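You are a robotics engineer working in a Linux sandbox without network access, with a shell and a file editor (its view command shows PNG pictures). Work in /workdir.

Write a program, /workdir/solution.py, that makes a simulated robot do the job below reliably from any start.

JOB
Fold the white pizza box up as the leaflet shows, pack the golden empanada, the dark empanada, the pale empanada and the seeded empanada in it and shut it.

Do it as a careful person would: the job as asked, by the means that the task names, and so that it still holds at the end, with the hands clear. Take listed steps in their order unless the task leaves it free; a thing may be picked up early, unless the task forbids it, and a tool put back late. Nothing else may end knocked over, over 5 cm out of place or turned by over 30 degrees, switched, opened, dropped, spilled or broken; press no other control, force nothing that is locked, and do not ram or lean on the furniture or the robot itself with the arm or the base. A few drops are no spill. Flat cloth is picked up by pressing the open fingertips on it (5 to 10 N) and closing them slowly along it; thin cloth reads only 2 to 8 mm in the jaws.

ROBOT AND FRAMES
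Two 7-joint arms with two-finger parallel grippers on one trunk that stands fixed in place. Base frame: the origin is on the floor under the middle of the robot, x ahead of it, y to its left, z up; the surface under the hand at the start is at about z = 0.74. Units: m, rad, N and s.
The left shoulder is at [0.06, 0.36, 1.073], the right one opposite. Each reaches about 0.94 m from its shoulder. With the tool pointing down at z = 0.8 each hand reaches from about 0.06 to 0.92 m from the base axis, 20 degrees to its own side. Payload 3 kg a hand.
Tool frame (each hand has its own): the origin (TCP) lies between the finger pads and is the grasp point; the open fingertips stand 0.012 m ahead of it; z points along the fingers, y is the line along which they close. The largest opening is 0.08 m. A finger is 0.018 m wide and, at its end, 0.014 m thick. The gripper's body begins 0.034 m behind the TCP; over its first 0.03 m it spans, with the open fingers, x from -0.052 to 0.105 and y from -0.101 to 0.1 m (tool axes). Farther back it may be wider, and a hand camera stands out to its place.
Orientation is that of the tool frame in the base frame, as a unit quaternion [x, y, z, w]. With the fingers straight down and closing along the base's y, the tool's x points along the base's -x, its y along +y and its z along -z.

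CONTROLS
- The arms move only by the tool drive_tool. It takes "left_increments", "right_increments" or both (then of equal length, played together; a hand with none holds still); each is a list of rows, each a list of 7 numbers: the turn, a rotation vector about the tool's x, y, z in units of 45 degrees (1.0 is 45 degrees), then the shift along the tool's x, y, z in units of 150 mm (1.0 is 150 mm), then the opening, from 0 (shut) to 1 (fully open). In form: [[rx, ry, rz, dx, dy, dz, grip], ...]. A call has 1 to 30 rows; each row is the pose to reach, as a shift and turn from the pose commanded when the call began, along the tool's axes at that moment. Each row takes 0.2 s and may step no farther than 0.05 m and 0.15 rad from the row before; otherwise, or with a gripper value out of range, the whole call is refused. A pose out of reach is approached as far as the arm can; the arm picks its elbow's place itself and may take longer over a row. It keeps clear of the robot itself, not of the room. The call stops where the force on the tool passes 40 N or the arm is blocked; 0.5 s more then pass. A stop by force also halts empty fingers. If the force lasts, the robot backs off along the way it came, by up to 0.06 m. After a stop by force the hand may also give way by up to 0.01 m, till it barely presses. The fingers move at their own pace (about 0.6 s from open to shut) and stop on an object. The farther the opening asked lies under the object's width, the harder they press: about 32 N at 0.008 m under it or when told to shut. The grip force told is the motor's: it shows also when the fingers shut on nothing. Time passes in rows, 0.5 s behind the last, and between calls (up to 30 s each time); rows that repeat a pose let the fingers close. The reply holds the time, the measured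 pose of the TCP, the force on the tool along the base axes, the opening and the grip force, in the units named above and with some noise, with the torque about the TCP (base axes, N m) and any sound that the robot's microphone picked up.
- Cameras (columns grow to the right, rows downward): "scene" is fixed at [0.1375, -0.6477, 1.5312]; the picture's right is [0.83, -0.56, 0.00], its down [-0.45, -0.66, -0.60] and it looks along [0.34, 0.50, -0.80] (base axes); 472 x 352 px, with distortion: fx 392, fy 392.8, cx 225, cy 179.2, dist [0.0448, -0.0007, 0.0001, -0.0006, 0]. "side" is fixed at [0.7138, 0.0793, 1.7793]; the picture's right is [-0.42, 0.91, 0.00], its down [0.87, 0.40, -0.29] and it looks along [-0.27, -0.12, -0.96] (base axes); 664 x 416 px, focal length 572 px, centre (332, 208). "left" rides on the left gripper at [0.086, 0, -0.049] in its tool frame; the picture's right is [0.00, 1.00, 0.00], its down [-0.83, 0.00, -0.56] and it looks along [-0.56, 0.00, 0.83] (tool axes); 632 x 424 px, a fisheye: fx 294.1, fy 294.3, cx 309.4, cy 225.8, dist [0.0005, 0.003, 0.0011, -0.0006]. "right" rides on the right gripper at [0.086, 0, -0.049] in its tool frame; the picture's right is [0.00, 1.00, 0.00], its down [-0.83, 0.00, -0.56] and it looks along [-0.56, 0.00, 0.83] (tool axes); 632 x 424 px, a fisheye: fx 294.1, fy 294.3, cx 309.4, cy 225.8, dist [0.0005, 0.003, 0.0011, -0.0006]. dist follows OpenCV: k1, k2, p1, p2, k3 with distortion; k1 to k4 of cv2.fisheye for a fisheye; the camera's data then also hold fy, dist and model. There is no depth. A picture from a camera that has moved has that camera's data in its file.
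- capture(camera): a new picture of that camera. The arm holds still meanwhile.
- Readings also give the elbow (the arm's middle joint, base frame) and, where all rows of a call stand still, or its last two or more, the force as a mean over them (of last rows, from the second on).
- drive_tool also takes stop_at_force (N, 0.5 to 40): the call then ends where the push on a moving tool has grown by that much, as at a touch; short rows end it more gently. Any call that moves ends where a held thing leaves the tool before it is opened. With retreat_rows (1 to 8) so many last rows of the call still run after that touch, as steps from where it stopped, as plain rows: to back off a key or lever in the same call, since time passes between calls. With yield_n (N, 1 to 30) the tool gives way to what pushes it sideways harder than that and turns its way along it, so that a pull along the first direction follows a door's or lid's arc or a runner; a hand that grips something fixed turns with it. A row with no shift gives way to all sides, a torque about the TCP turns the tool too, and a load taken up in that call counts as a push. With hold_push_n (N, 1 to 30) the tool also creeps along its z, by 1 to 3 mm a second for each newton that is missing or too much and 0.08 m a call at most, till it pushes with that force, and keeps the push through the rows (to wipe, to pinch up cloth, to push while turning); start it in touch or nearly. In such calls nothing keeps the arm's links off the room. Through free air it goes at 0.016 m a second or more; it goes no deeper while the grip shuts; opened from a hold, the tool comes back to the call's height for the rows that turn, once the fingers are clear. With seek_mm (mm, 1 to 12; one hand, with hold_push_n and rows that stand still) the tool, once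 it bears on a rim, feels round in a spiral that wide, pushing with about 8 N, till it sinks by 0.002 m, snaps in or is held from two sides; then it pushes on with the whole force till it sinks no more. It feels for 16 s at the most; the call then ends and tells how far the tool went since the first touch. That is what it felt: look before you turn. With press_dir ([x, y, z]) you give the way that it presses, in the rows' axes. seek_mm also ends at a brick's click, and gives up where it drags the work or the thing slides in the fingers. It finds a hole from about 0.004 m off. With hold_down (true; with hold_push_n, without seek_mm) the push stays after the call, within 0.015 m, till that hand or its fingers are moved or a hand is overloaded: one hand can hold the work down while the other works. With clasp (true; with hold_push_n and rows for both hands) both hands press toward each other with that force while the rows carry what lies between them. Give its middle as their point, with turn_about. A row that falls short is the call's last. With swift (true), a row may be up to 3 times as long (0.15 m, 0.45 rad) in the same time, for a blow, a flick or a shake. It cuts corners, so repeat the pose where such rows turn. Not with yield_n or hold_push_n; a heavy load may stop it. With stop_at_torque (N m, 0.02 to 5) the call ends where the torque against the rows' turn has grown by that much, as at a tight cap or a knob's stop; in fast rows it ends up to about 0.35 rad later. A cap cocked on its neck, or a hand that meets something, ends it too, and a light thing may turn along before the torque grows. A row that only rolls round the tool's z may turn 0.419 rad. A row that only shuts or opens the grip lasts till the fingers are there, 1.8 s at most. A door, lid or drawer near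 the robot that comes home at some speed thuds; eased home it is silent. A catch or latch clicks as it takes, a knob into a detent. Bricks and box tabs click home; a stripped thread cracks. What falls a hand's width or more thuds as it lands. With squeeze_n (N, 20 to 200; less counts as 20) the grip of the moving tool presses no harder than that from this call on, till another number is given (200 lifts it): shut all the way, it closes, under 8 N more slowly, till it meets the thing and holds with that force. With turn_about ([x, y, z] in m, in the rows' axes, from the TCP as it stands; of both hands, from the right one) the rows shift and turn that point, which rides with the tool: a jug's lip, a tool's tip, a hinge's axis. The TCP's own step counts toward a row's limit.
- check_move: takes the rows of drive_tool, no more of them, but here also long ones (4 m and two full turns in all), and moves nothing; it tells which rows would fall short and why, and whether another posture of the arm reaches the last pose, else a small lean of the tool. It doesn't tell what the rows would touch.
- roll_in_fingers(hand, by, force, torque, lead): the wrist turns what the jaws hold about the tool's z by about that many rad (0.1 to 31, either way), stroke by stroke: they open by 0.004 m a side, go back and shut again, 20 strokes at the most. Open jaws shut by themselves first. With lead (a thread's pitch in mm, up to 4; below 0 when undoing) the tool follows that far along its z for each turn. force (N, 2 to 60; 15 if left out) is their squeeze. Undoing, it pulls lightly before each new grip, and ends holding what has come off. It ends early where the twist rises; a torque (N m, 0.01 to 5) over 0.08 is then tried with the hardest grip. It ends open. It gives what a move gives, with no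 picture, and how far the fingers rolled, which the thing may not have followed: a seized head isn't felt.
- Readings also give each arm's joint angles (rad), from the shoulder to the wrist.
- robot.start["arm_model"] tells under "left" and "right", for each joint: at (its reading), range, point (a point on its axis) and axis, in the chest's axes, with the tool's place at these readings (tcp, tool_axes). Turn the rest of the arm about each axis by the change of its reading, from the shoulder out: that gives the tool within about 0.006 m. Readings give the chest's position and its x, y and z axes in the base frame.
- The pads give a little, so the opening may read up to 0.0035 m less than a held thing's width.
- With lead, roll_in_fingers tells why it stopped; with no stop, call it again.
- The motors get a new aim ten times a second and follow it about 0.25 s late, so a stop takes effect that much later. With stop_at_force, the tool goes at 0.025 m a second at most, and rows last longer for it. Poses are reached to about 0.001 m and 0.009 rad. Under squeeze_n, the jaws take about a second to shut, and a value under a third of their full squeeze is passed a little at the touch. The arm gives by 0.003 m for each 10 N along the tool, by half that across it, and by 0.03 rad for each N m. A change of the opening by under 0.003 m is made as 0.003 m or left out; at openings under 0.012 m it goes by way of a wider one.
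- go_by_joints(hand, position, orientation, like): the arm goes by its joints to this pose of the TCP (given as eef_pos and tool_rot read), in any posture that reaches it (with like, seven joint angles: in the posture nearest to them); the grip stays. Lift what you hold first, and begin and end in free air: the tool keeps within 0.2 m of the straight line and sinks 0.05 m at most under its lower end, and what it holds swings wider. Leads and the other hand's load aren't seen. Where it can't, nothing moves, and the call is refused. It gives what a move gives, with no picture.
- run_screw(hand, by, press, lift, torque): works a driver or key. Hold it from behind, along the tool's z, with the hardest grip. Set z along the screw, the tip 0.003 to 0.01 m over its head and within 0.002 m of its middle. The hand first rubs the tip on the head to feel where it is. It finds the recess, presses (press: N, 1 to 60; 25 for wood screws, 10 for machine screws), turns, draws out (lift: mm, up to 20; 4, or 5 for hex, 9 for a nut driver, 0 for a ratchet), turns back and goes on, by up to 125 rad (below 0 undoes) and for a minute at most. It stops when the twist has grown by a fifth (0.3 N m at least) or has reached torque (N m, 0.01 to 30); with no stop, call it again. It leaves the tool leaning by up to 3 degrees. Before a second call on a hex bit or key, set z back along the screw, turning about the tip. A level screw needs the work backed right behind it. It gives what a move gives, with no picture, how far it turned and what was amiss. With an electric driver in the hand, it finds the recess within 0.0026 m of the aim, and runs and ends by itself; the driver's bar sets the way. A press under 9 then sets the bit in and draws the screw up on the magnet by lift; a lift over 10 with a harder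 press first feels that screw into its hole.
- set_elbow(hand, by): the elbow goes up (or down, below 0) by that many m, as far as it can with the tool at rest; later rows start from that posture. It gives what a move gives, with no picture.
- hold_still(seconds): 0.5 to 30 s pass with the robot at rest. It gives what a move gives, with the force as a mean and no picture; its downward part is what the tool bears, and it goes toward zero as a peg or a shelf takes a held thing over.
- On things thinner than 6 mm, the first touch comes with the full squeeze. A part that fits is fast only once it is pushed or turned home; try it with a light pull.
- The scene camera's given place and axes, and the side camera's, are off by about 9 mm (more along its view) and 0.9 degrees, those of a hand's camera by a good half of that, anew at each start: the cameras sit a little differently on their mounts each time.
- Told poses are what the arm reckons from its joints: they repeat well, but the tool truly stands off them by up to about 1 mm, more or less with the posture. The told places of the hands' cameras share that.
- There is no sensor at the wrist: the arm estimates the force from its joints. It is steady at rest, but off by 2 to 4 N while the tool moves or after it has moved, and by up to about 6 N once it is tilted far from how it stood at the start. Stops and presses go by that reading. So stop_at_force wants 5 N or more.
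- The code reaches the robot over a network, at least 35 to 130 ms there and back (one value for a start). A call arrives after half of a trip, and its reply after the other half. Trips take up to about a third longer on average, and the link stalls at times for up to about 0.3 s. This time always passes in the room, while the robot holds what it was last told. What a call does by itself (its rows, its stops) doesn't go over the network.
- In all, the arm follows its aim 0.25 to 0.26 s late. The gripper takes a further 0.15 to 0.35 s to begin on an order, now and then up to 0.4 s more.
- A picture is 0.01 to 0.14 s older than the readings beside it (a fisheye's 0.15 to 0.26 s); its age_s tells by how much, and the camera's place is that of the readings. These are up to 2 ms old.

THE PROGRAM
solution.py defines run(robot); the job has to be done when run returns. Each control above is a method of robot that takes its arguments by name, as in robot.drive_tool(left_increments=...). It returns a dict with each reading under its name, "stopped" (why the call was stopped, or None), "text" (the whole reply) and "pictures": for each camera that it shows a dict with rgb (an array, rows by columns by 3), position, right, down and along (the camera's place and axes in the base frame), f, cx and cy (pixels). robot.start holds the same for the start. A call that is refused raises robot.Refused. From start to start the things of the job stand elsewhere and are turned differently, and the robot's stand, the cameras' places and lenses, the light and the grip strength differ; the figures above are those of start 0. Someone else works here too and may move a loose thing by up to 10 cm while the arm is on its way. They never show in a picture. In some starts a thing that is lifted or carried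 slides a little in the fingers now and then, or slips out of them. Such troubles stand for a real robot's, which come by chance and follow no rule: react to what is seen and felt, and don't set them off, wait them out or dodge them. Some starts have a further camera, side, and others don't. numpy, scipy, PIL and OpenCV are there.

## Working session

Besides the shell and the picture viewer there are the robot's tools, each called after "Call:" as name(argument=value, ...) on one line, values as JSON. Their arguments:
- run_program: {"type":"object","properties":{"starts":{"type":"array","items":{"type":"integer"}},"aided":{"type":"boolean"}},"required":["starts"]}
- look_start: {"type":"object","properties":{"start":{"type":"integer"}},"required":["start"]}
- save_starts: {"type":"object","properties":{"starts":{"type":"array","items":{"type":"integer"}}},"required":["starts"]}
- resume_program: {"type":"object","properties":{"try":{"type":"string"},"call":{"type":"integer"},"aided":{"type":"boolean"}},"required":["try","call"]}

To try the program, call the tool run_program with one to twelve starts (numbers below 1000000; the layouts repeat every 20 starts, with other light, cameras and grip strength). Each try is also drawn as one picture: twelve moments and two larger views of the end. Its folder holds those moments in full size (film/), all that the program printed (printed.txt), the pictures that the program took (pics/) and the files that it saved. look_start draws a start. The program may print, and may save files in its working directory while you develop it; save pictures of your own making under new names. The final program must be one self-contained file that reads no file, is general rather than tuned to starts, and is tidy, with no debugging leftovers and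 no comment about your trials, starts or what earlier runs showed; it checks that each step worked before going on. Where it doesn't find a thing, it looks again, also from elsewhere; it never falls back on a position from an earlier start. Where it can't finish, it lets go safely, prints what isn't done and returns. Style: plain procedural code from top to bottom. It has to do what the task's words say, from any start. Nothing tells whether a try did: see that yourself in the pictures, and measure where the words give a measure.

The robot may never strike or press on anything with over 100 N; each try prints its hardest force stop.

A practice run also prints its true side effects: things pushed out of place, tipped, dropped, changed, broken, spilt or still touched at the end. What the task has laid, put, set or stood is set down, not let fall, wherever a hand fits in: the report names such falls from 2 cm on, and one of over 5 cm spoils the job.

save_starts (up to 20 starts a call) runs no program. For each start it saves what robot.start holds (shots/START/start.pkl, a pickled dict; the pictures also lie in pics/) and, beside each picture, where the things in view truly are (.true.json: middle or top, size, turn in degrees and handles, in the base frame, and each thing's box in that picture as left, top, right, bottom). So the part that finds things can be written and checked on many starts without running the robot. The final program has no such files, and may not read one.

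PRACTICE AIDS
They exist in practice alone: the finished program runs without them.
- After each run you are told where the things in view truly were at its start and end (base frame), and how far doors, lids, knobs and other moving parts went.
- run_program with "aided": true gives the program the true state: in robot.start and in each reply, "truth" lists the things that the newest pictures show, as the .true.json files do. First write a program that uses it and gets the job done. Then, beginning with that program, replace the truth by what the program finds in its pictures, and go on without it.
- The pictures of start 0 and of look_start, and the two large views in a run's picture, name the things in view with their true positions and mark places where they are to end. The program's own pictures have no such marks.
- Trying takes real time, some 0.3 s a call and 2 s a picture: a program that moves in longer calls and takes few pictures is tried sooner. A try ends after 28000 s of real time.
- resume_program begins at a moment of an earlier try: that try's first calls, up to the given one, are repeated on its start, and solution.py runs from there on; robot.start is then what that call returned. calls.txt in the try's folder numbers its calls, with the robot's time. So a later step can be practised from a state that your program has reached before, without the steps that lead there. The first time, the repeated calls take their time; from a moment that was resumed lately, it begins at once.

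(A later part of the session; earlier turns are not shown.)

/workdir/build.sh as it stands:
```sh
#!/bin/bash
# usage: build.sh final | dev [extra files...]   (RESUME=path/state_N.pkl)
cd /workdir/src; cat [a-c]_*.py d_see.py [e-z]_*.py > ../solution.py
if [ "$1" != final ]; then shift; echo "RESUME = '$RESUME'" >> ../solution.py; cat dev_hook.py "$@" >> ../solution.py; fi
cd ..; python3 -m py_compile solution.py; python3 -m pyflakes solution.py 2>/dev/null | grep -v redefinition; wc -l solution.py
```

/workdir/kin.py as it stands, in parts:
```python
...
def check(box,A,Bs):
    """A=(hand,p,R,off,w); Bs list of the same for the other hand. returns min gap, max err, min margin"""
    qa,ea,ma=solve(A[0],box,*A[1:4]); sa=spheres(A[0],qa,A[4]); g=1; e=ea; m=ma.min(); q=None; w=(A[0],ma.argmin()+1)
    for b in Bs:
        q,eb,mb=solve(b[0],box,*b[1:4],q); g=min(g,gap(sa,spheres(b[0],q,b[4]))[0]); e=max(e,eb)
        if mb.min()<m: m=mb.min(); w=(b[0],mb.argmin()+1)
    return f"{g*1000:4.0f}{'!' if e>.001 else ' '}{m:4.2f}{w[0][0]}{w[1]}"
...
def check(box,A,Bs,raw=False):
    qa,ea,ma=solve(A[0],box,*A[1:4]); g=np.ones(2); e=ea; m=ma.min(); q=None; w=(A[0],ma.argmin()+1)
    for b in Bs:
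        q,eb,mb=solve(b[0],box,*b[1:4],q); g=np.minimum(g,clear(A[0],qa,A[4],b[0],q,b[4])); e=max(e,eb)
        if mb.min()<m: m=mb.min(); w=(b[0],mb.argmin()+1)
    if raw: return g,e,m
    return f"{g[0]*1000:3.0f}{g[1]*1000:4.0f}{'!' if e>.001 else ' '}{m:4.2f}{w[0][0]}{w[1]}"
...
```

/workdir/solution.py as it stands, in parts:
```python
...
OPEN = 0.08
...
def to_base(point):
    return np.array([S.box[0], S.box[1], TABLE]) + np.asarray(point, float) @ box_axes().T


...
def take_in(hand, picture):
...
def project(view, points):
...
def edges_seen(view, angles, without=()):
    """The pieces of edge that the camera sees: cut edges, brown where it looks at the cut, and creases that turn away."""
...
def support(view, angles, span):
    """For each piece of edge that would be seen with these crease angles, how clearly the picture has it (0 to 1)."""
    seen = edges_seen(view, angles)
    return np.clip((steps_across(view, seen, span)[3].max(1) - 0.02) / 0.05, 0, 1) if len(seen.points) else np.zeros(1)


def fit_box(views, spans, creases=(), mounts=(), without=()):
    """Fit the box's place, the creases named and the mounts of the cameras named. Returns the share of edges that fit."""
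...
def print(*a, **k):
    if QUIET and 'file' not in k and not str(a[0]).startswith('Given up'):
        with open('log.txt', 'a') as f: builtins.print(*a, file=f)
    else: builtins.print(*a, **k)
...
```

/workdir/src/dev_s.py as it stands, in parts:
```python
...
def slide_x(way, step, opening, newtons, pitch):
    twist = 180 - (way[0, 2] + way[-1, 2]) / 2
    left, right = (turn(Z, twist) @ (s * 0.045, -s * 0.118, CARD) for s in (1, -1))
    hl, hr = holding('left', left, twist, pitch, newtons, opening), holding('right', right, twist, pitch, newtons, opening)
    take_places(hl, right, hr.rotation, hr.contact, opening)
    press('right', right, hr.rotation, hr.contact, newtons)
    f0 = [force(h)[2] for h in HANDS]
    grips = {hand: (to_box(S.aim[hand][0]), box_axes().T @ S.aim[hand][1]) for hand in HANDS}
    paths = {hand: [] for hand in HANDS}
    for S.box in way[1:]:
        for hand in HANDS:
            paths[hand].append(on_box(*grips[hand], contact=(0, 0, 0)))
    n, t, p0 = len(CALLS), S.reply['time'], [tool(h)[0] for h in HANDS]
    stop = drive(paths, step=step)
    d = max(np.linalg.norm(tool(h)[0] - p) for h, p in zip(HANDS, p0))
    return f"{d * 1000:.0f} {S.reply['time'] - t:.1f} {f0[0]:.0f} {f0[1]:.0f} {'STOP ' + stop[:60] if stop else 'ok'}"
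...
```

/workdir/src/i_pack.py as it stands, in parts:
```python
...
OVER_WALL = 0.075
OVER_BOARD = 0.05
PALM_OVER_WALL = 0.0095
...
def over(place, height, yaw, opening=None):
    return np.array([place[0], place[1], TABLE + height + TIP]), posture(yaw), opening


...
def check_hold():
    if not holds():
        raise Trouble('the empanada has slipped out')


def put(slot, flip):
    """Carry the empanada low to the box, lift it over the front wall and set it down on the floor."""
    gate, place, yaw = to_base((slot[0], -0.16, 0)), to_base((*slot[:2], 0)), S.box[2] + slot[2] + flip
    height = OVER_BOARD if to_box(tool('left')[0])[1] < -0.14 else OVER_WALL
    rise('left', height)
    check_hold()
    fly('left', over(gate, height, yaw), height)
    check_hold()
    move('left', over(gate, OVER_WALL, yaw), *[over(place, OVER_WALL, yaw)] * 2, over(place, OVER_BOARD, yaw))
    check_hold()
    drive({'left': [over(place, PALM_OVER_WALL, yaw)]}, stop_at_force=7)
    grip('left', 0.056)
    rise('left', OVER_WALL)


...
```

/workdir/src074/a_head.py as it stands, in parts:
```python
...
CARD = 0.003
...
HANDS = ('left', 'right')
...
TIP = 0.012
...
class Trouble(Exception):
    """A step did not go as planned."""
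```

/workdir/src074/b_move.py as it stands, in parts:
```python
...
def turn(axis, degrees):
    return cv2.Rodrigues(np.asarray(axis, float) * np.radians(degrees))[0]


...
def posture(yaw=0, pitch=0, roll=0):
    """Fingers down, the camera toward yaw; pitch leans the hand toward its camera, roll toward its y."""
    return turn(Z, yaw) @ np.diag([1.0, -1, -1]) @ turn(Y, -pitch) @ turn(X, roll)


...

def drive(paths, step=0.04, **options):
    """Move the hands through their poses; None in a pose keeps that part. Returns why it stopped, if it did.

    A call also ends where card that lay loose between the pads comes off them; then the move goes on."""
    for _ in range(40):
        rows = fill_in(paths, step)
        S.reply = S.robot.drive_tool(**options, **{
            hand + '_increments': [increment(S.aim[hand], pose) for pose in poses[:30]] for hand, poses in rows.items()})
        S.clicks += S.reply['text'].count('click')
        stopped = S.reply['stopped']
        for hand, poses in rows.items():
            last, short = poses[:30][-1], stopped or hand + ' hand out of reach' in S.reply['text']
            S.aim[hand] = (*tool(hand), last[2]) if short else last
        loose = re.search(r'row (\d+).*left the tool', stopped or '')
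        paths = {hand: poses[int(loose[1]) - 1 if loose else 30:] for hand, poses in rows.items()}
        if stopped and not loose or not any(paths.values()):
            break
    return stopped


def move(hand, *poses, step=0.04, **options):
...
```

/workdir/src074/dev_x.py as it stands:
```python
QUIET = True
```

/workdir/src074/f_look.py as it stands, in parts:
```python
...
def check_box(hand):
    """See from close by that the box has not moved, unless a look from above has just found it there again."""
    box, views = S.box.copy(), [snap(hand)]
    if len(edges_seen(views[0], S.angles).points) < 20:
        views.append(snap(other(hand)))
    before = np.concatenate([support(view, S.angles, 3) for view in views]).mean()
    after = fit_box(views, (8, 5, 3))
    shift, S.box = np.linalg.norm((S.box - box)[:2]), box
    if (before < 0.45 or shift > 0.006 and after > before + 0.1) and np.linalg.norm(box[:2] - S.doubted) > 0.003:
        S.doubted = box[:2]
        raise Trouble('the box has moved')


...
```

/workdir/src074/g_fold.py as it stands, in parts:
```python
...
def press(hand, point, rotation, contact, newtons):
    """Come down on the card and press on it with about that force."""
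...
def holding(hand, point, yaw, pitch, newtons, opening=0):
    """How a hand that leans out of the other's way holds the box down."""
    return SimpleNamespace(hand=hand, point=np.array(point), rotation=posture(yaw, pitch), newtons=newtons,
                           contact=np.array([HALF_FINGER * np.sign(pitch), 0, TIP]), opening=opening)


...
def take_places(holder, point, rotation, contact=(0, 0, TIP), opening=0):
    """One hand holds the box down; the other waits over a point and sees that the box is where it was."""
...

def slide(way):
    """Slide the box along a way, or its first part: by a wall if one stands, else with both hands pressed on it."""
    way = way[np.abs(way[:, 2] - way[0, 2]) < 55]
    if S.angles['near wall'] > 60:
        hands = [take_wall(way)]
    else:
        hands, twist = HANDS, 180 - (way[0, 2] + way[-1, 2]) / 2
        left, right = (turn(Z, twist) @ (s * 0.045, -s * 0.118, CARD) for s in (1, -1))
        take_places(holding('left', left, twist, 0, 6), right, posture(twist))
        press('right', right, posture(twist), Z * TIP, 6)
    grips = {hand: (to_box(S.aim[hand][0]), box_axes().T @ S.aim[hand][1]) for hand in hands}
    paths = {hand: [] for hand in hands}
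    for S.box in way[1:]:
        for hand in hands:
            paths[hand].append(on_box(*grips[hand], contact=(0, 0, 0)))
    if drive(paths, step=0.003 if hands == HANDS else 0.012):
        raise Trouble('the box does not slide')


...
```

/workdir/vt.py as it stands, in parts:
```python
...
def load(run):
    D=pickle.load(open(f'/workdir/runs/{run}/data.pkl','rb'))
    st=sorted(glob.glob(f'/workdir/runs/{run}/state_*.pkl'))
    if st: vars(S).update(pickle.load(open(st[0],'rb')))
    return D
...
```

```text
truly, at the start (base frame, m): white pizza box middle [0.474, -0.227, 0.741], turned 153.0 degrees; golden empanada middle [0.482, 0.18, 0.767], turned 109.0 degrees; white pizza box inside top [0.473, -0.228, 0.743], turned 153.0 degrees; dark empanada middle [0.555, 0.213, 0.767], turned 116.0 degrees; pale empanada middle [0.435, 0.292, 0.767], turned 118.0 degrees; seeded empanada middle [0.51, 0.322, 0.767], turned 111.0 degrees; serving board middle [0.499, 0.252, 0.747], turned 23.0 degrees; white pizza box left front ear middle [0.64, -0.179, 0.741], turned to -0.0 degrees (shut 90.0, open 0.0); white pizza box front wall middle [0.527, -0.122, 0.741], turned to -0.0 degrees (shut 90.0, open 0.0); white pizza box wall top middle [0.54, -0.096, 0.741], turned to -0.0 degrees (shut 90.0, open 0.0); white pizza box left side middle [0.587, -0.284, 0.741], turned to 0.0 degrees (shut 90.0, open 0.0); white pizza box inner wall middle [0.553, -0.071, 0.741], turned to -0.0 degrees (shut 90.0, open 0.0); leaflet middle [0.826, -0.155, 0.873], turned -92.0 degrees; white pizza box right front ear middle [0.413, -0.064, 0.741], turned to -0.0 degrees (shut 90.0, open 0.0); white pizza box left back ear middle [0.534, -0.388, 0.741], turned to 0.0 degrees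 (shut 90.0, open 0.0); white pizza box back wall middle [0.421, -0.331, 0.741], turned to -0.0 degrees (shut 90.0, open 0.0)
truly, at the end (base frame, m): white pizza box middle [0.471, -0.229, 0.742], turned 157.0 degrees; golden empanada middle [0.482, 0.18, 0.767], turned 109.0 degrees; white pizza box inside top [0.471, -0.23, 0.743], turned 157.0 degrees; dark empanada middle [0.555, 0.213, 0.767], turned 116.0 degrees; pale empanada middle [0.435, 0.292, 0.767], turned 118.0 degrees; seeded empanada middle [0.51, 0.322, 0.767], turned 111.0 degrees; white pizza box back wall middle [0.425, -0.337, 0.741], turned to -0.0 degrees (shut 90.0, open 0.0); white pizza box left back ear middle [0.542, -0.386, 0.742], turned to 0.1 degrees (shut 90.0, open 0.0); white pizza box left side middle [0.588, -0.279, 0.742], turned to 0.0 degrees (shut 90.0, open 0.0); white pizza box lid middle [0.381, -0.44, 0.741], turned to 0.0 degrees (shut 90.0, open 0.0); white pizza box left lid wing middle [0.488, -0.489, 0.742], turned to 0.0 degrees (shut 90.0, open 0.0); white pizza box front wall middle [0.517, -0.121, 0.742], turned to -0.0 degrees (shut 90.0, open 0.0); white pizza box left front ear middle [0.634, -0.17, 0.742], turned to 0.0 degrees (shut 90.0, open 0.0); white pizza box right back ear middle [0.309, -0.286, 0.742], turned to 0.0 degrees (shut 90.0, open 0.0); white pizza box right side middle [0.354, -0.179, 0.742], turned to 0.0 degrees (shut 90.0, open 0.0); white pizza box wall top middle [0.529, -0.094, 0.742], turned to 0.1 degrees (shut 90.0, open 0.0)
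truly, parts that move: white pizza box left front ear turns from 90 (shut) to 0 (open) degrees: -0 at the start, -0 to -0 on the way, 0 at the end; white pizza box front wall turns from 90 (shut) to 0 (open) degrees: -0 at the start, -0 to -0 on the way, -0 at the end; white pizza box wall top turns from 90 (shut) to 0 (open) degrees: -0 at the start, -0 to 0.1 on the way, 0.1 at the end; white pizza box left side turns from 90 (shut) to 0 (open) degrees: 0 at the start, 0 to 0 on the way, 0 at the end; white pizza box inner wall turns from 90 (shut) to 0 (open) degrees: -0 at the start, -0 to -0 on the way, 0 at the end; white pizza box right front ear turns from 90 (shut) to 0 (open) degrees: -0 at the start, -0 to -0 on the way, 0 at the end; white pizza box left back ear turns from 90 (shut) to 0 (open) degrees: 0 at the start, 0 to 0.1 on the way, 0.1 at the end; white pizza box back wall turns from 90 (shut) to 0 (open) degrees: -0 at the start, -0 to -0 on the way, -0 at the end

start 63: the program ran to its end; ended at 1041 s after 552 calls; force stops 1, the hardest at 40 N; side effects: none; picture: runs/079_start63/film.png
truly, at the start (base frame, m): white pizza box middle [0.532, -0.13, 0.741], turned 156.0 degrees; golden empanada middle [0.697, 0.368, 0.767], turned -41.0 degrees; white pizza box inside top [0.532, -0.132, 0.743], turned 156.0 degrees; dark empanada middle [0.65, 0.303, 0.767], turned -34.0 degrees; pale empanada middle [0.793, 0.294, 0.767], turned -32.0 degrees; seeded empanada middle [0.744, 0.231, 0.767], turned -39.0 degrees; white pizza box left side middle [0.648, -0.183, 0.741], turned to 0.0 degrees (shut 90.0, open 0.0); serving board middle [0.718, 0.297, 0.747], turned -127.0 degrees; white pizza box back wall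 middle [0.484, -0.237, 0.741], turned to -0.0 degrees (shut 90.0, open 0.0); white pizza box left back ear middle [0.6, -0.289, 0.741], turned to 0.0 degrees (shut 90.0, open 0.0); white pizza box front wall middle [0.581, -0.023, 0.741], turned to -0.0 degrees (shut 90.0, open 0.0); white pizza box left front ear middle [0.697, -0.076, 0.741], turned to -0.0 degrees (shut 90.0, open 0.0); leaflet middle [0.846, -0.231, 0.873], turned -89.0 degrees; white pizza box wall top middle [0.593, 0.003, 0.741], turned to -0.0 degrees (shut 90.0, open 0.0); white pizza box right side middle [0.417, -0.078, 0.741], turned to 0.0 degrees (shut 90.0, open 0.0); white pizza box right back ear middle [0.369, -0.184, 0.741], turned to 0.0 degrees (shut 90.0, open 0.0)
truly, at the end (base frame, m): white pizza box middle [0.531, -0.135, 0.742], turned 161.0 degrees; golden empanada middle [0.697, 0.368, 0.767], turned -41.0 degrees; white pizza box inside top [0.53, -0.136, 0.743], turned 161.0 degrees; dark empanada middle [0.65, 0.303, 0.767], turned -34.0 degrees; pale empanada middle [0.793, 0.294, 0.767], turned -32.0 degrees; seeded empanada middle [0.744, 0.231, 0.767], turned -39.0 degrees; white pizza box back wall middle [0.493, -0.246, 0.742], turned to -0.0 degrees (shut 90.0, open 0.0); white pizza box left back ear middle [0.614, -0.286, 0.742], turned to 0.0 degrees (shut 90.0, open 0.0); white pizza box left side middle [0.651, -0.175, 0.742], turned to 0.0 degrees (shut 90.0, open 0.0); white pizza box lid middle [0.457, -0.352, 0.741], turned to 0.0 degrees (shut 90.0, open 0.0); white pizza box left lid wing middle [0.567, -0.393, 0.742], turned to 0.0 degrees (shut 90.0, open 0.0); white pizza box front wall middle [0.569, -0.024, 0.742], turned to -0.0 degrees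 (shut 90.0, open 0.0); white pizza box right back ear middle [0.373, -0.204, 0.742], turned to 0.0 degrees (shut 90.0, open 0.0); white pizza box right side middle [0.411, -0.094, 0.742], turned to 0.0 degrees (shut 90.0, open 0.0); white pizza box left front ear middle [0.689, -0.064, 0.742], turned to 0.0 degrees (shut 90.0, open 0.0); leaflet middle [0.846, -0.231, 0.873], turned -89.0 degrees
truly, parts that move: white pizza box left side turns from 90 (shut) to 0 (open) degrees: 0 at the start, 0 to 0 on the way, 0 at the end; white pizza box back wall turns from 90 (shut) to 0 (open) degrees: -0 at the start, -0 to -0 on the way, -0 at the end; white pizza box left back ear turns from 90 (shut) to 0 (open) degrees: 0 at the start, 0 to 0.1 on the way, 0 at the end; white pizza box front wall turns from 90 (shut) to 0 (open) degrees: -0 at the start, -0 to -0 on the way, -0 at the end; white pizza box left front ear turns from 90 (shut) to 0 (open) degrees: -0 at the start, -0 to -0 on the way, 0 at the end; white pizza box wall top turns from 90 (shut) to 0 (open) degrees: -0 at the start, -0 to 0.1 on the way, 0.1 at the end; white pizza box right side turns from 90 (shut) to 0 (open) degrees: 0 at the start, 0 to 0 on the way, 0 at the end; white pizza box right back ear turns from 90 (shut) to 0 (open) degrees: 0 at the start, 0 to 0 on the way, 0 at the end
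```

```bash
cd /workdir && cp v/solution_075.py solution.py && python3 - <<'E'
import glob,numpy as np,collections
D=collections.defaultdict(list)
for f in sorted(glob.glob('runs/079_start*/log.txt')):
    for l in open(f):
        if l.startswith('TRIAL'):
            p=l.split()
            if p[4]=='none': print(f,l.strip()); continue
            D[p[1]].append((float(p[2]),float(p[3]),float(p[4]),float(p[5]),float(p[6]),float(p[7]),p[8]!='ok'))
            if p[8]!='ok': print(f,l.strip())
        elif 'does not slide' in l or 'passed its limit' in l: print(f,l.strip()[:150])
for v,a in sorted(D.items()):
    a=np.array(a); print(v,len(a),'stops',a[:,6].sum(),'miss mm',a[:,0].mean().round(1),'deg',np.abs(a[:,1]).mean().round(1),'dist',a[:,2].sum(),'time',a[:,3].mean().round(1),'f',a[:,4:6].mean(0).round(1),a[:,4:6].max(0))
E
```

```text
runs/079_start63/log.txt !467 stopped in row 3 (left hand): the force on the tool passed its limit at 40 N (the readings are from after the stop) ['slide_x', 'take_places', 'p
runs/079_start63/log.txt a move of the left hand has stopped in row 3 (left hand): the force on the tool passed its limit at 40 N (the readings are from after the stop); the c
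runs/079_start63/log.txt TRIAL A 35 23.9 none
runs/079_start73/log.txt !49 stopped in row 3 (left hand): the force on the tool passed its limit at 40 N (the readings are from after the stop) ['g', 'slide', 'press']
runs/079_start73/log.txt a move of the right hand has stopped in row 3 (left hand): the force on the tool passed its limit at 40 N (the readings are from after the stop); the 
runs/079_start85/log.txt !114 stopped in row 17 (right hand): the force on the tool passed its limit at 40 N (the readings are from after the stop) ['attempt', '<lambda>', 'g'
runs/079_start85/log.txt the box does not slide
A 69 stops 0.0 miss mm 6.3 deg 6.4 dist 5807.0 time 7.0 f [6.1 7.1] [ 9. 12.]
B 70 stops 0.0 miss mm 4.9 deg 5.2 dist 5568.0 time 10.6 f [6.  7.4] [ 8. 11.]
C 70 stops 0.0 miss mm 9.2 deg 8.3 dist 5926.0 time 7.1 f [5.8 7.1] [ 9. 10.]
D 70 stops 0.0 miss mm 7.1 deg 6.5 dist 5496.0 time 6.5 f [6.1 6.8] [ 9. 10.]
```

```bash
cd /workdir; grep -h -B4 -A2 "the box has moved" runs/074_start*/log.txt | grep -v "emp \|^--" | cut -c1-170 | head -50; sed -n 1,140p src/d_see.py
```

```text
  583 look [  0.504  -0.085 183.897] exp -0 0 0 sh0.95 nW90 fW90 F90 T81 I98 Bk33 Fl74 nG91 fG90 nF90 fF90 nB84 fB83 err 0.3 -0.9 0.1 
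[588] shut_lid
the box has moved
  607 look [  0.504  -0.084 183.821] exp -0 1 0 sh0.91 nW90 fW90 F90 T81 I98 Bk35 Lid-2 Fl75 nG92 fG91 nF90 fF90 nB84 fB84 err 0.2 0.1 0.2 
[607] shut_lid
  628 look [  0.502  -0.084 184.098] exp -0 0 0 sh0.89 nW90 fW90 F90 T81 I98 Bk35 Fl76 nG91 fG91 nF90 fF90 nB84 fB84 err -0.2 -0.3 0.1 
[633] shut_lid
the box has moved
  652 look [  0.502  -0.084 184.072] exp -0 -0 0 sh0.84 nW90 fW90 F90 T81 I98 Bk35 Lid-1 Fl77 nG92 fG91 nF90 fF90 nB84 fB83 err -0.3 -0.7 0.1 
[652] shut_lid
  583 look [  0.502  -0.081 184.205] exp -0 1 0 sh0.75 nW90 fW90 F90 T81 I98 Bk35 Lid-1 Fl78 nG92 fG90 nF90 fF90 nB86 fB86 err 0.0 -0.0 0.1 
[588] shut_lid
the box has moved
  607 look [  0.502  -0.081 184.232] exp 0 0 -0 sh0.87 nW90 fW90 F90 T81 I98 Bk33 Lid1 Fl76 nG92 fG90 nF90 fF90 nB84 fB85 err 0.0 -0.3 -0.1 
[607] shut_lid
  578 look [  0.505  -0.09  184.227] exp 0 1 0 sh0.85 nW90 fW90 F90 T81 I98 Bk35 Lid-2 Fl78 nG92 fG91 nF90 fF90 nB87 fB85 err 2.3 0.2 0.3 Fl=75
[583] shut_lid
the box has moved
  602 look [  0.504  -0.09  184.416] exp -1 0 -0 sh0.85 nW90 fW90 F90 T81 I98 Bk34 Fl75 nG92 fG90 nF90 fF90 nB86 fB84 err 0.9 0.2 0.1 
[602] shut_lid
  589 look [  0.492  -0.091 184.097] exp 0 0 0 sh0.86 nW90 fW90 F90 T81 I98 Bk35 Lid-1 Fl79 nG91 fG90 nF90 fF90 nB85 fB84 err 0.7 -1.1 0.2 
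[594] shut_lid
the box has moved
  613 look [  0.491  -0.091 184.292] exp -0 0 -0 sh0.88 nW90 fW90 F90 T81 I98 Bk34 Fl78 nG91 fG90 nF90 fF90 nB84 fB84 err 0.3 -0.6 0.0 
[613] shut_lid
  617 look [  0.503  -0.08  184.046] exp 0 1 0 sh0.88 nW90 fW90 F90 T81 I98 Bk32 Fl75 nG90 fG90 nF90 fF90 nB87 fB86 err -0.1 0.7 -0.1 
[622] shut_lid
the box has moved
  642 look [  0.504  -0.08  183.851] exp 0 -0 0 sh0.88 nW90 fW90 F90 T81 I98 Bk34 Lid-1 Fl76 nG91 fG90 nF90 fF90 nB85 fB86 err 0.3 0.6 0.1 
[642] shut_lid
  582 look [  0.504  -0.084 183.53 ] exp -0 0 0 sh0.85 nW90 fW90 F90 T81 I98 Bk36 Lid-3 Fl80 nG92 fG91 nF90 fF90 nB86 fB85 err 0.4 -0.9 0.2 Fl=76
[587] shut_lid
the box has moved
  606 look [  0.503  -0.084 183.684] exp -1 1 -0 sh0.88 nW90 fW90 F90 T81 I98 Bk35 Lid-1 Fl78 nG92 fG91 nF90 fF90 nB85 fB83 err -0.5 -0.1 0.0 
[606] shut_lid


# ---------------------------------------------------------------- pictures

def take_in(hand, picture):
    gray = np.log(cv2.GaussianBlur(picture['rgb'].astype(np.float32).mean(2), (0, 0), 0.7) + 12)
    brown = np.log(cv2.GaussianBlur(picture['rgb'].astype(np.float32), (0, 0), 0.7) + 12) @ np.float32([1, 0, -1])
    return SimpleNamespace(hand=hand, rgb=picture['rgb'], gray=gray, brown=brown, position=np.array(picture['position']),
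                           axes=np.array([picture[key] for key in ('right', 'down', 'along')]).T,
                           focus=np.array([picture['f'], picture['fy']]), dist=picture['dist'],
                           centre=np.array([picture['cx'], picture['cy']]))


def snap(hand):
    wait(0.5)
    return take_in(hand, S.robot.capture(camera=hand)['pictures'][hand])


def camera(view):
    """The camera's place and axes, with the measured error of its mount."""
    mount = S.mount[view.hand]
    return view.position + view.axes @ mount[:3], view.axes @ Rotation.from_rotvec(mount[3:]).as_matrix()


def project(view, points):
    position, axes = camera(view)
    rays = (points - position) @ axes
    radius = np.hypot(rays[..., 0], rays[..., 1]) + 1e-12
    angle = np.arctan2(radius, rays[..., 2])
    bent = angle * np.polyval([*view.dist[::-1], 1], angle ** 2)
    return view.centre + view.focus * rays[..., :2] * (bent / radius)[..., None]


def in_picture(view, pixels):
    """Inside the lens's circle and clear of the hand's own fingers."""
    u, v = np.moveaxis((pixels - view.centre) / view.focus, -1, 0)
    fingers = v > np.where(np.abs(u) < 0.33, 0.55, 0.25)
    return (np.hypot(u, v) < 1.02) & ~fingers & (pixels.min(-1) > 4)


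def sample(image, pixels):
    pixels = pixels.astype(np.float32)
    flat = cv2.remap(image, pixels.reshape(len(pixels), -1, 2), None, cv2.INTER_LINEAR, borderMode=cv2.BORDER_REPLICATE)
    return flat.reshape(pixels.shape[:-1] + image.shape[2:])


def from_above(view, image, corner, size, cell, height):
    """The picture laid out on a level plane: rows run along the base's x, columns along its y."""
    rows, columns = np.mgrid[:size[0], :size[1]]
    pixels = project(view, np.dstack([corner[0] + rows * cell, corner[1] + columns * cell, rows * 0 + TABLE + height]))
    return sample(image, pixels), in_picture(view, pixels)


def hidden(points, eye, places):
    """Which points of the box's frame a panel hides from the eye."""
    rotations, shifts = places[0], places[1][:, None]
    near, far = (points - shifts) @ rotations - Z * CARD / 2, (eye - shifts) @ rotations - Z * CARD / 2
    share = near[..., 2] / (near[..., 2] - far[..., 2] + 1e-12)
    crossing = near + (far - near) * share[..., None]
    inside = (crossing @ BOUNDS[..., :3].transpose(0, 2, 1) + BOUNDS[:, None, :, 3]).max(2) < 0.001
    return (inside & (share < 1) & (share * np.linalg.norm(eye - points, axis=1) > 0.001)).any(0)


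def edges_seen(view, angles, without=()):
    """The pieces of edge that the camera sees: cut edges, brown where it looks at the cut, and creases that turn away."""
    places, eye = folded(angles), to_box(camera(view)[0])
    rotations = places[0][EDGES.panels]
    rays = np.einsum('nji,nj->ni', rotations, eye - places[1][EDGES.panels]) - EDGES.middles
    ranges = np.linalg.norm(rays, axis=1)
    facing = np.sign(np.einsum('ni,ni->n', places[0][:, :, 2], eye - places[1]) - CARD / 2)
    rims = np.cross(rays, EDGES.halves)
    rims *= (np.sign((rims * EDGES.outs).sum(1)) / np.linalg.norm(rims, axis=1))[:, None]
    cut = EDGES.panels == EDGES.beyond
    brown = cut & ((rays * EDGES.outs).sum(1) > 0.4 * ranges)
    flat = EDGES.middles + np.where(cut[:, None], Z * (facing[EDGES.panels] * ~brown)[:, None], rims) * CARD / 2
    points = on_panels(places, EDGES.panels, flat)
    keep = cut | (facing[EDGES.panels] != facing[EDGES.beyond]) & (points[:, 2] > 0.02)
    halves, outs = (np.einsum('nij,nj->ni', rotations, ways) for ways in (EDGES.halves, EDGES.outs))
    keep &= (outs[:, 2] > -0.7) & ~np.isin(EDGES.panels, [NUMBER[name] for name in without])
    keep[keep] = ~hidden(points[keep], eye, places) & in_picture(view, project(view, to_base(points[keep])))
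    return SimpleNamespace(panels=EDGES.panels[keep], flat=flat[keep], points=points[keep], halves=halves[keep],
                           outs=outs[keep], brown=brown[keep], units=np.maximum(0.3 / ranges[keep], 1))


def steps_across(view, seen, span):
    """How clearly each piece of edge shows, as a brown, fluted line or as a fall in brightness, at each offset from its place.

    Offsets count in pixels, but in millimetres or so for what is near."""
    pixels, ends, beyond = project(view, to_base(seen.points + [0 * seen.halves, seen.halves, seen.outs * 0.001]))
    along = ends - pixels
    across = along[:, ::-1] * [1, -1] / (np.linalg.norm(along, axis=1)[:, None] + 1e-9)
    across *= (np.where(((beyond - pixels) * across).sum(1) < 0, -1, 1) * seen.units)[:, None]
    offsets = np.arange(-span - 3, span + 3.1, 0.5)
    grid = (pixels[:, None, None] + along[:, None, None] * np.linspace(-1, 1, 9)[:, None, None]
            + across[:, None, None] * offsets[:, None])
    shades = sample(view.gray, grid)
    gray, cut = shades.mean(1), 0.6 * sample(view.brown, grid).mean(1) + 0.5 * np.abs(np.diff(shades, 2, 1)).mean(1)
    lines = cut[:, 6:-6] - np.maximum(cut[:, :-12], cut[:, 12:])
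    return pixels, across, offsets[6:-6], np.where(seen.brown[:, None], lines, gray[:, 4:-8] - gray[:, 8:-4])


def find_steps(view, seen, span):
    """Where each piece of edge shows in the picture, the measure of a miss across it, and how much that can be trusted."""
    pixels, across, offsets, falls = steps_across(view, seen, span)
    peaks = (falls[:, 1:-1] >= falls[:, :-2]) & (falls[:, 1:-1] > falls[:, 2:])
    merit = np.where(peaks, np.minimum(falls[:, 1:-1], 0.15), 0) / (1 + (offsets[1:-1] / span) ** 2)
    best = merit.argmax(1) + 1
    before, peak, after = (falls[np.arange(len(best)), best + k] for k in (-1, 0, 1))
    offset = offsets[best] + 0.25 * np.clip((before - after) / (before - 2 * peak + after - 1e-9), -2, 2)
    return (pixels + across * offset[:, None], across / seen.units[:, None] ** 2,
            np.clip((peak - 0.015) / 0.04, 0, 1) * (merit.max(1) > 0))


def support(view, angles, span):
    """For each piece of edge that would be seen with these crease angles, how clearly the picture has it (0 to 1)."""
    seen = edges_seen(view, angles)
    return np.clip((steps_across(view, seen, span)[3].max(1) - 0.02) / 0.05, 0, 1) if len(seen.points) else np.zeros(1)


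def fit_box(views, spans, creases=(), mounts=(), without=()):
    """Fit the box's place, the creases named and the mounts of the cameras named. Returns the share of edges that fit."""
    def apply(values):
        S.box = values[:3].copy()
        S.angles.update(zip(creases, values[3:]))
        S.mount.update(zip(mounts, values[3 + len(creases):].reshape(-1, 6).copy()))

    def misses(values):
        apply(values)
        places = folded(S.angles)
        return np.concatenate([
            ((project(view, to_base(on_panels(places, seen.panels, seen.flat))) - pixels) * across).sum(1) * trust
            for view, seen, (pixels, across, trust) in found] + [(values - first) / leeway])

    first = values = np.concatenate([S.box, [S.angles[name] for name in creases], *(S.mount[hand] for hand in mounts)])
    leeway = np.concatenate([(0.1, 0.1, 50), [12] * len(creases), np.repeat([0.01, 0.02] * len(mounts), 3)])
    for span in spans:
        found = [(view, seen, find_steps(view, seen, span))
                 for view in views for seen in [edges_seen(view, S.angles, without)] if len(seen.points)]
        if not found:
            return 0
```

```bash
cd /workdir && ./build.sh final >/dev/null && cp solution.py /tmp/sol_now.py && cp v/solution_075.py solution.py && cat > /tmp/cb.py <<'E'
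import sys,glob,pickle,numpy as np,cv2
sys.path.insert(0,'/tmp'); import sol_now as s
S=s.S; ims=[]
for f in sorted(glob.glob('/workdir/runs/074_start*/data.pkl')):
    D=pickle.load(open(f,'rb')); i=0
    while i<len(D):
        d=D[i]; i+=1
        if d['tag']=='check_box':
            rs=[d]
            if i<len(D) and D[i]['tag']=='check_box' and D[i]['call']==d['call']+2: rs.append(D[i]); i+=1
            S.box,S.angles,S.mount=d['box'].copy(),dict(d['angles']),d['mount']
            views=[s.take_in(r['hand'],r['pic']) for r in rs]
            sup=[s.support(v,S.angles,3) for v in views]
            before=np.concatenate(sup).mean(); after=s.fit_box(views,(8,5,3)); sh=np.linalg.norm((S.box-d['box'])[:2])
            if before<0.56 or 'get_under_lid' in d['stack'] and 'tuck_in' in d['stack']:
                print(f.split('_')[1][:7],d['call'],d['stack'][-4:-1],[(len(x),round(float(x.mean()),2)) for x in sup],f'b{before:.2f} a{after:.2f} sh{sh*1000:.1f}')
                if before<0.45 and len(ims)<2:
                    S.box=d['box'].copy()
                    for v in views:
                        im=v.rgb.copy(); e=s.edges_seen(v,S.angles)
                        if len(e.points):
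                            for p,q in zip(s.project(v,s.to_base(e.points)),s.support(v,S.angles,3)): cv2.circle(im,tuple(int(x) for x in p),2,(0,200,0) if q>.5 else (255,0,0),-1)
                        ims.append(im)
cv2.imwrite('/tmp/cb.png',np.hstack(ims[:2])[...,::-1])
E
python3 /tmp/cb.py
```

```text
start32 529 ['raise_back', 'get_under_lid', 'take_places'] [(6, 0.0), (23, 0.7)] b0.55 a0.43 sh1.0
start32 679 ['tuck_in', 'get_under_lid', 'take_places'] [(6, 0.0), (43, 0.56)] b0.49 a0.33 sh2.3
start37 446 ['raise_back', 'get_under_lid', 'take_places'] [(6, 0.0), (25, 0.64)] b0.52 a0.52 sh1.0
start37 595 ['tuck_in', 'get_under_lid', 'take_places'] [(6, 0.0), (44, 0.51)] b0.44 a0.34 sh0.9
start37 615 ['tuck_in', 'get_under_lid', 'take_places'] [(6, 0.0), (44, 0.51)] b0.45 a0.32 sh3.0
start43 443 ['raise_back', 'get_under_lid', 'take_places'] [(6, 0.0), (24, 0.67)] b0.54 a0.57 sh1.2
start43 640 ['tuck_in', 'get_under_lid', 'take_places'] [(6, 0.0), (44, 0.42)] b0.37 a0.30 sh4.0
start43 659 ['tuck_in', 'get_under_lid', 'take_places'] [(6, 0.0), (44, 0.4)] b0.35 a0.28 sh3.0
start44 615 ['tuck_in', 'get_under_lid', 'take_places'] [(6, 0.05), (41, 0.51)] b0.45 a0.26 sh8.1
start49 446 ['raise_back', 'get_under_lid', 'take_places'] [(6, 0.02), (23, 0.63)] b0.50 a0.32 sh0.9
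start49 595 ['tuck_in', 'get_under_lid', 'take_places'] [(6, 0.0), (42, 0.47)] b0.41 a0.38 sh3.2
start49 614 ['tuck_in', 'get_under_lid', 'take_places'] [(6, 0.0), (42, 0.42)] b0.36 a0.35 sh2.9
start50 444 ['raise_back', 'get_under_lid', 'take_places'] [(6, 0.0), (27, 0.67)] b0.55 a0.34 sh3.1
start50 590 ['tuck_in', 'get_under_lid', 'take_places'] [(6, 0.0), (49, 0.5)] b0.45 a0.37 sh4.4
start50 609 ['tuck_in', 'get_under_lid', 'take_places'] [(6, 0.0), (49, 0.46)] b0.41 a0.33 sh4.2
start51 601 ['tuck_in', 'get_under_lid', 'take_places'] [(6, 0.06), (41, 0.52)] b0.46 a0.34 sh6.7
start52 670 ['tuck_in', 'get_under_lid', 'take_places'] [(6, 0.0), (44, 0.56)] b0.49 a0.44 sh2.9
start53 621 ['tuck_in', 'get_under_lid', 'take_places'] [(6, 0.17), (43, 0.56)] b0.51 a0.37 sh3.5
start54 601 ['tuck_in', 'get_under_lid', 'take_places'] [(6, 0.0), (46, 0.45)] b0.40 a0.35 sh2.5
start54 620 ['tuck_in', 'get_under_lid', 'take_places'] [(6, 0.0), (46, 0.47)] b0.41 a0.37 sh2.1
start55 468 ['raise_back', 'get_under_lid', 'take_places'] [(6, 0.06), (17, 0.71)] b0.54 a0.52 sh1.5
start55 630 ['tuck_in', 'get_under_lid', 'take_places'] [(6, 0.0), (38, 0.41)] b0.35 a0.29 sh10.0
start55 650 ['tuck_in', 'get_under_lid', 'take_places'] [(6, 0.0), (38, 0.39)] b0.34 a0.25 sh9.8
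start56 594 ['tuck_in', 'get_under_lid', 'take_places'] [(6, 0.0), (46, 0.45)] b0.40 a0.35 sh4.9
start56 613 ['tuck_in', 'get_under_lid', 'take_places'] [(6, 0.0), (45, 0.45)] b0.40 a0.37 sh4.7
```

View /tmp/cb.png

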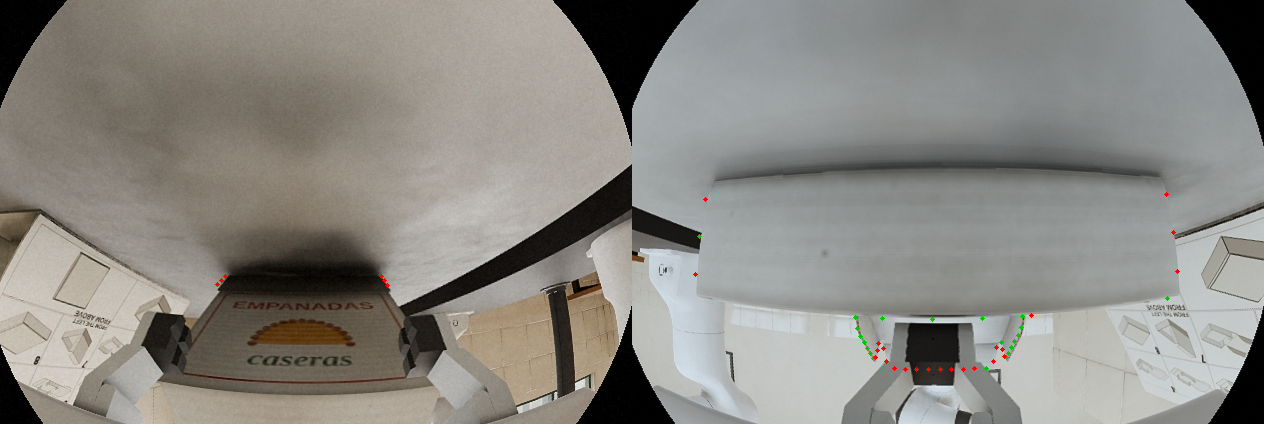

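```bash
cd /workdir && python3 - <<'E'
import re
p='src/d_see.py'; s=open(p).read()
s=s.replace("""                           centre=np.array([picture['cx'], picture['cy']]))""","""                           centre=np.array([picture['cx'], picture['cy']]), opening=S.aim[hand][2] / OPEN)""")
s=s.replace("""    fingers = v > np.where(np.abs(u) < 0.33, 0.55, 0.25)
""","""    fingers = v > np.where((0.33 * view.opening <= np.abs(u)) & (np.abs(u) < 0.2 + 0.9 * view.opening), 0.25, 0.55)
""")
open(p,'w').write(s)
E
./build.sh final >/dev/null && cp solution.py /tmp/sol_new.py && cp v/solution_075.py solution.py && cat > /tmp/cb2.py <<'E'
import sys,glob,pickle,numpy as np,cv2,collections
from multiprocessing import Pool
sys.path.insert(0,'/tmp'); import sol_now, sol_new
def one(f):
    D=pickle.load(open(f,'rb')); i=0; out=[]; rng=np.random.default_rng(1)
    while i<len(D):
        d=D[i]; i+=1
        if d['tag']!='check_box': continue
        rs=[d]
        if i<len(D) and D[i]['tag']=='check_box' and D[i]['call']==d['call']+2: rs.append(D[i]); i+=1
        offs=[np.zeros(3)]+[np.r_[r*np.cos(a),r*np.sin(a),rng.normal(0,4)] for r in (0.02,0.04,0.08) for a in rng.uniform(0,6.28,1)]
        row=[]
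        for s in (sol_now,sol_new):
            S=s.S; S.aim=d['aim']; res=[]
            for off in offs:
                box=d['box']+off; S.box,S.angles,S.mount=box.copy(),dict(d['angles']),d['mount']
                views=[s.take_in(r['hand'],r['pic']) for r in rs]; n0=len(s.edges_seen(views[0],S.angles).points)
                before=np.concatenate([s.support(v,S.angles,3) for v in views]).mean(); after=s.fit_box(views,(8,5,3)); sh=np.linalg.norm((S.box-box)[:2])
                res.append((before,after,sh,n0,len(views)))
            row.append(res)
        out.append(([x for x in d['stack'] if x not in('g','take_places','check_box','attempt','<lambda>','get_under_lid')][-1],row))
    return out
R=sum(Pool(8).map(one,sorted(glob.glob('/workdir/runs/074_start*/data.pkl'))),[])
G=collections.defaultdict(list)
for k,row in R: G[k].append(row)
for k,a in G.items():
    a=np.array(a); alarm=(a[...,0]<0.45)|(a[...,2]>0.006)&(a[...,1]>a[...,0]+0.1)
    print(k,len(a),*[f"| min {a[:,j,0,0].min():.2f} mean {a[:,j,0,0].mean():.2f} n0 {a[:,j,0,3].min():.0f} false {alarm[:,j,0].sum()} caught {alarm[:,j,1:].mean(0).round(2)}" for j in (0,1)])
E
python3 /tmp/cb2.py
```

```text
slide 12 | min 0.92 mean 0.97 n0 32 false 0 caught [1. 1. 1.] | min 0.93 mean 0.98 n0 49 false 0 caught [1. 1. 1.]
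fold_up 61 | min 0.57 mean 0.87 n0 17 false 0 caught [0.95 1.   1.  ] | min 0.57 mean 0.80 n0 27 false 0 caught [0.98 0.98 1.  ]
take_wall 50 | min 0.62 mean 0.86 n0 25 false 0 caught [0.78 0.98 0.98] | min 0.66 mean 0.89 n0 34 false 0 caught [0.8  0.98 0.98]
fold_ear 48 | min 0.83 mean 0.96 n0 25 false 0 caught [0.96 1.   1.  ] | min 0.85 mean 0.97 n0 32 false 0 caught [0.98 0.98 1.  ]
fold_front 12 | min 0.88 mean 0.92 n0 27 false 0 caught [1. 1. 1.] | min 0.84 mean 0.94 n0 37 false 0 caught [0.92 1.   1.  ]
lift_lid 12 | min 0.88 mean 0.92 n0 24 false 0 caught [0.83 0.92 1.  ] | min 0.81 mean 0.83 n0 33 false 0 caught [0.92 0.92 1.  ]
raise_back 12 | min 0.50 mean 0.57 n0 6 false 0 caught [0.92 1.   1.  ] | min 0.60 mean 0.69 n0 6 false 0 caught [0.83 1.   1.  ]
tuck_in 19 | min 0.34 mean 0.42 n0 6 false 14 caught [0.95 1.   0.89] | min 0.37 mean 0.46 n0 6 false 7 caught [0.89 0.95 0.79]
```

```bash
cd /workdir && cat > /tmp/cb3.py <<'E'
import sys,glob,pickle,numpy as np,cv2
sys.path.insert(0,'/tmp'); import sol_new as s
S=s.S; ims=[]
for st in (43,55):
    D=pickle.load(open(f'/workdir/runs/074_start{st}/data.pkl','rb'))
    d=[d for d in D if d['tag']=='check_box' and 'tuck_in' in d['stack'] and d['hand']=='left'][0]
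    S.box,S.angles,S.mount,S.aim=d['box'].copy(),dict(d['angles']),d['mount'],d['aim']
    v=s.take_in('left',d['pic']); im=cv2.resize(v.rgb,None,fx=2,fy=2); e=s.edges_seen(v,S.angles)
    for p,q in zip(s.project(v,s.to_base(e.points)),s.support(v,S.angles,3)): cv2.circle(im,tuple(int(2*x) for x in p),2,(0,200,0) if q>.5 else (255,0,0),-1)
    ims.append(im[520:848,320:940]); print(v.opening,[ (list(s.PANELS)[k],round(float(q),1)) for k,q in zip(e.panels,s.support(v,S.angles,3))])
cv2.imwrite('/tmp/cb.png',np.hstack(ims)[...,::-1])
E
python3 /tmp/cb3.py
```

```text
0.0 [('front', 0.0), ('front', 1.0), ('front', 0.1), ('front', 0.1), ('front', 0.8), ('front', 1.0), ('top', 0.0), ('top', 0.0), ('inner', 0.0), ('inner', 0.3), ('inner', 0.4), ('inner', 0.4), ('inner', 1.0), ('inner', 0.5), ('inner', 0.3), ('inner', 1.0), ('inner', 0.0), ('flap', 0.3), ('near wing', 0.6), ('near wing', 0.6), ('near wing', 0.4), ('near wing', 1.0), ('near wing', 0.5), ('near wing', 0.8), ('near wing', 1.0), ('near wing', 0.0), ('near wing', 0.0), ('far wing', 0.5), ('far wing', 0.9), ('far wing', 0.5), ('far wing', 1.0), ('far wing', 0.1), ('far wing', 0.4), ('far wing', 1.0), ('far wing', 0.6), ('far wing', 0.0), ('far wing', 0.0)]
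0.0 [('front', 0.0), ('front', 1.0), ('front', 0.0), ('front', 0.0), ('front', 0.0), ('front', 0.0), ('top', 0.3), ('top', 0.2), ('inner', 0.4), ('inner', 0.7), ('inner', 0.7), ('inner', 0.9), ('inner', 1.0), ('inner', 1.0), ('inner', 1.0), ('inner', 1.0), ('inner', 0.8), ('near wing', 1.0), ('near wing', 1.0), ('near wing', 1.0), ('near wing', 1.0), ('near wing', 1.0), ('near wing', 0.0), ('near wing', 0.0), ('near wing', 1.0), ('far wing', 0.0), ('far wing', 1.0), ('far wing', 1.0), ('far wing', 0.9), ('far wing', 1.0), ('far wing', 0.2), ('far wing', 0.0), ('far wing', 0.0)]
```

View /tmp/cb.png

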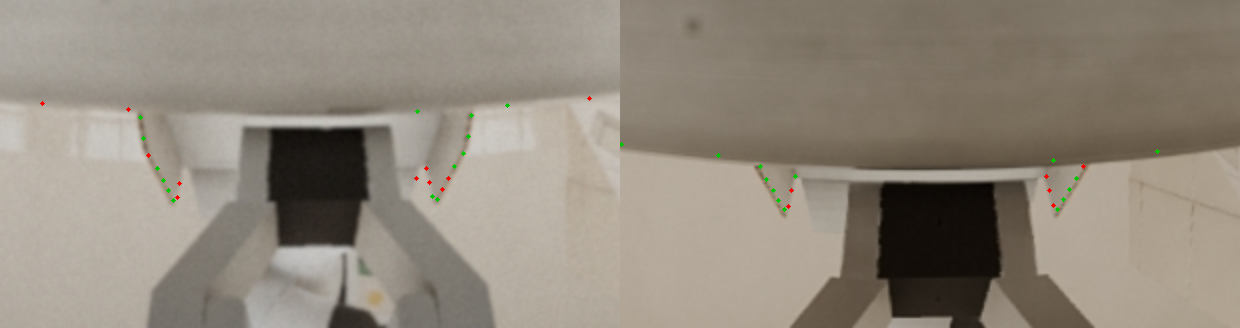

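```bash
cd /workdir && cp src074/d_see.py src/d_see.py && python3 - <<'E'
def sub(p,a,b):
    s=open(p).read(); assert s.count(a)==1,(p,a,s.count(a)); open(p,'w').write(s.replace(a,b))
sub('src/f_look.py',"raise Trouble('the box has moved')","raise Trouble('the box may have moved')")
import glob
f=[p for p in glob.glob('src/[a-z]_*.py') if 'def slide(' in open(p).read()][0]
sub(f,"""        left, right = (turn(Z, twist) @ (s * 0.045, -s * 0.118, CARD) for s in (1, -1))
        take_places(holding('left', left, twist, 0, 6), right, posture(twist))
        press('right', right, posture(twist), Z * TIP, 6)
""","""        left, right = (holding(hand, turn(Z, twist) @ (s * 0.045, -s * 0.118, CARD), twist, 12, 6)
                       for hand, s in zip(HANDS, (1, -1)))
        take_places(left, right.point, right.rotation, right.contact)
        press('right', right.point, right.rotation, right.contact, right.newtons)
""")
sub('src/b_move.py','''def drive(paths, step=0.04, **options):
    """Move the hands through their poses; None in a pose keeps that part. Returns why it stopped, if it did.

    A call also ends where card that lay loose between the pads comes off them; then the move goes on."""''','''def drive(paths, step=0.04, check=None, **options):
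    """Move the hands through their poses; None in a pose keeps that part. Returns why it stopped, if it did.

    A call also ends where something between the pads comes off them; then the move goes on, after the check if there is one."""''')
sub('src/b_move.py','''        if stopped and not loose or not any(paths.values()):
            break
''','''        if stopped and not loose or not any(paths.values()):
            break
        if loose and check:
            check()
''')
sub('src/i_pack.py',"""*[over(place, OVER_WALL, yaw)] * 2, over(place, OVER_BOARD, yaw))
    check_hold()
    drive({'left': [over(place, PALM_OVER_WALL, yaw)]}, stop_at_force=7)""","""*[over(place, OVER_WALL, yaw)] * 2, over(place, OVER_BOARD, yaw))
    check_hold()
    drive({'left': [over(place, PALM_OVER_WALL, yaw)]}, check=check_hold, stop_at_force=7)""")
E
grep -c "has moved" runs/079*/log.txt | tr '\n' ' '; ./build.sh dev dev_x.py
```

```text
runs/079_start60/log.txt:0 runs/079_start61/log.txt:0 runs/079_start62/log.txt:0 runs/079_start63/log.txt:0 runs/079_start65/log.txt:0 runs/079_start73/log.txt:0 runs/079_start78/log.txt:0 runs/079_start85/log.txt:0 runs/079_start93/log.txt:0 runs/079_start98/log.txt:0 1523 solution.py
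```

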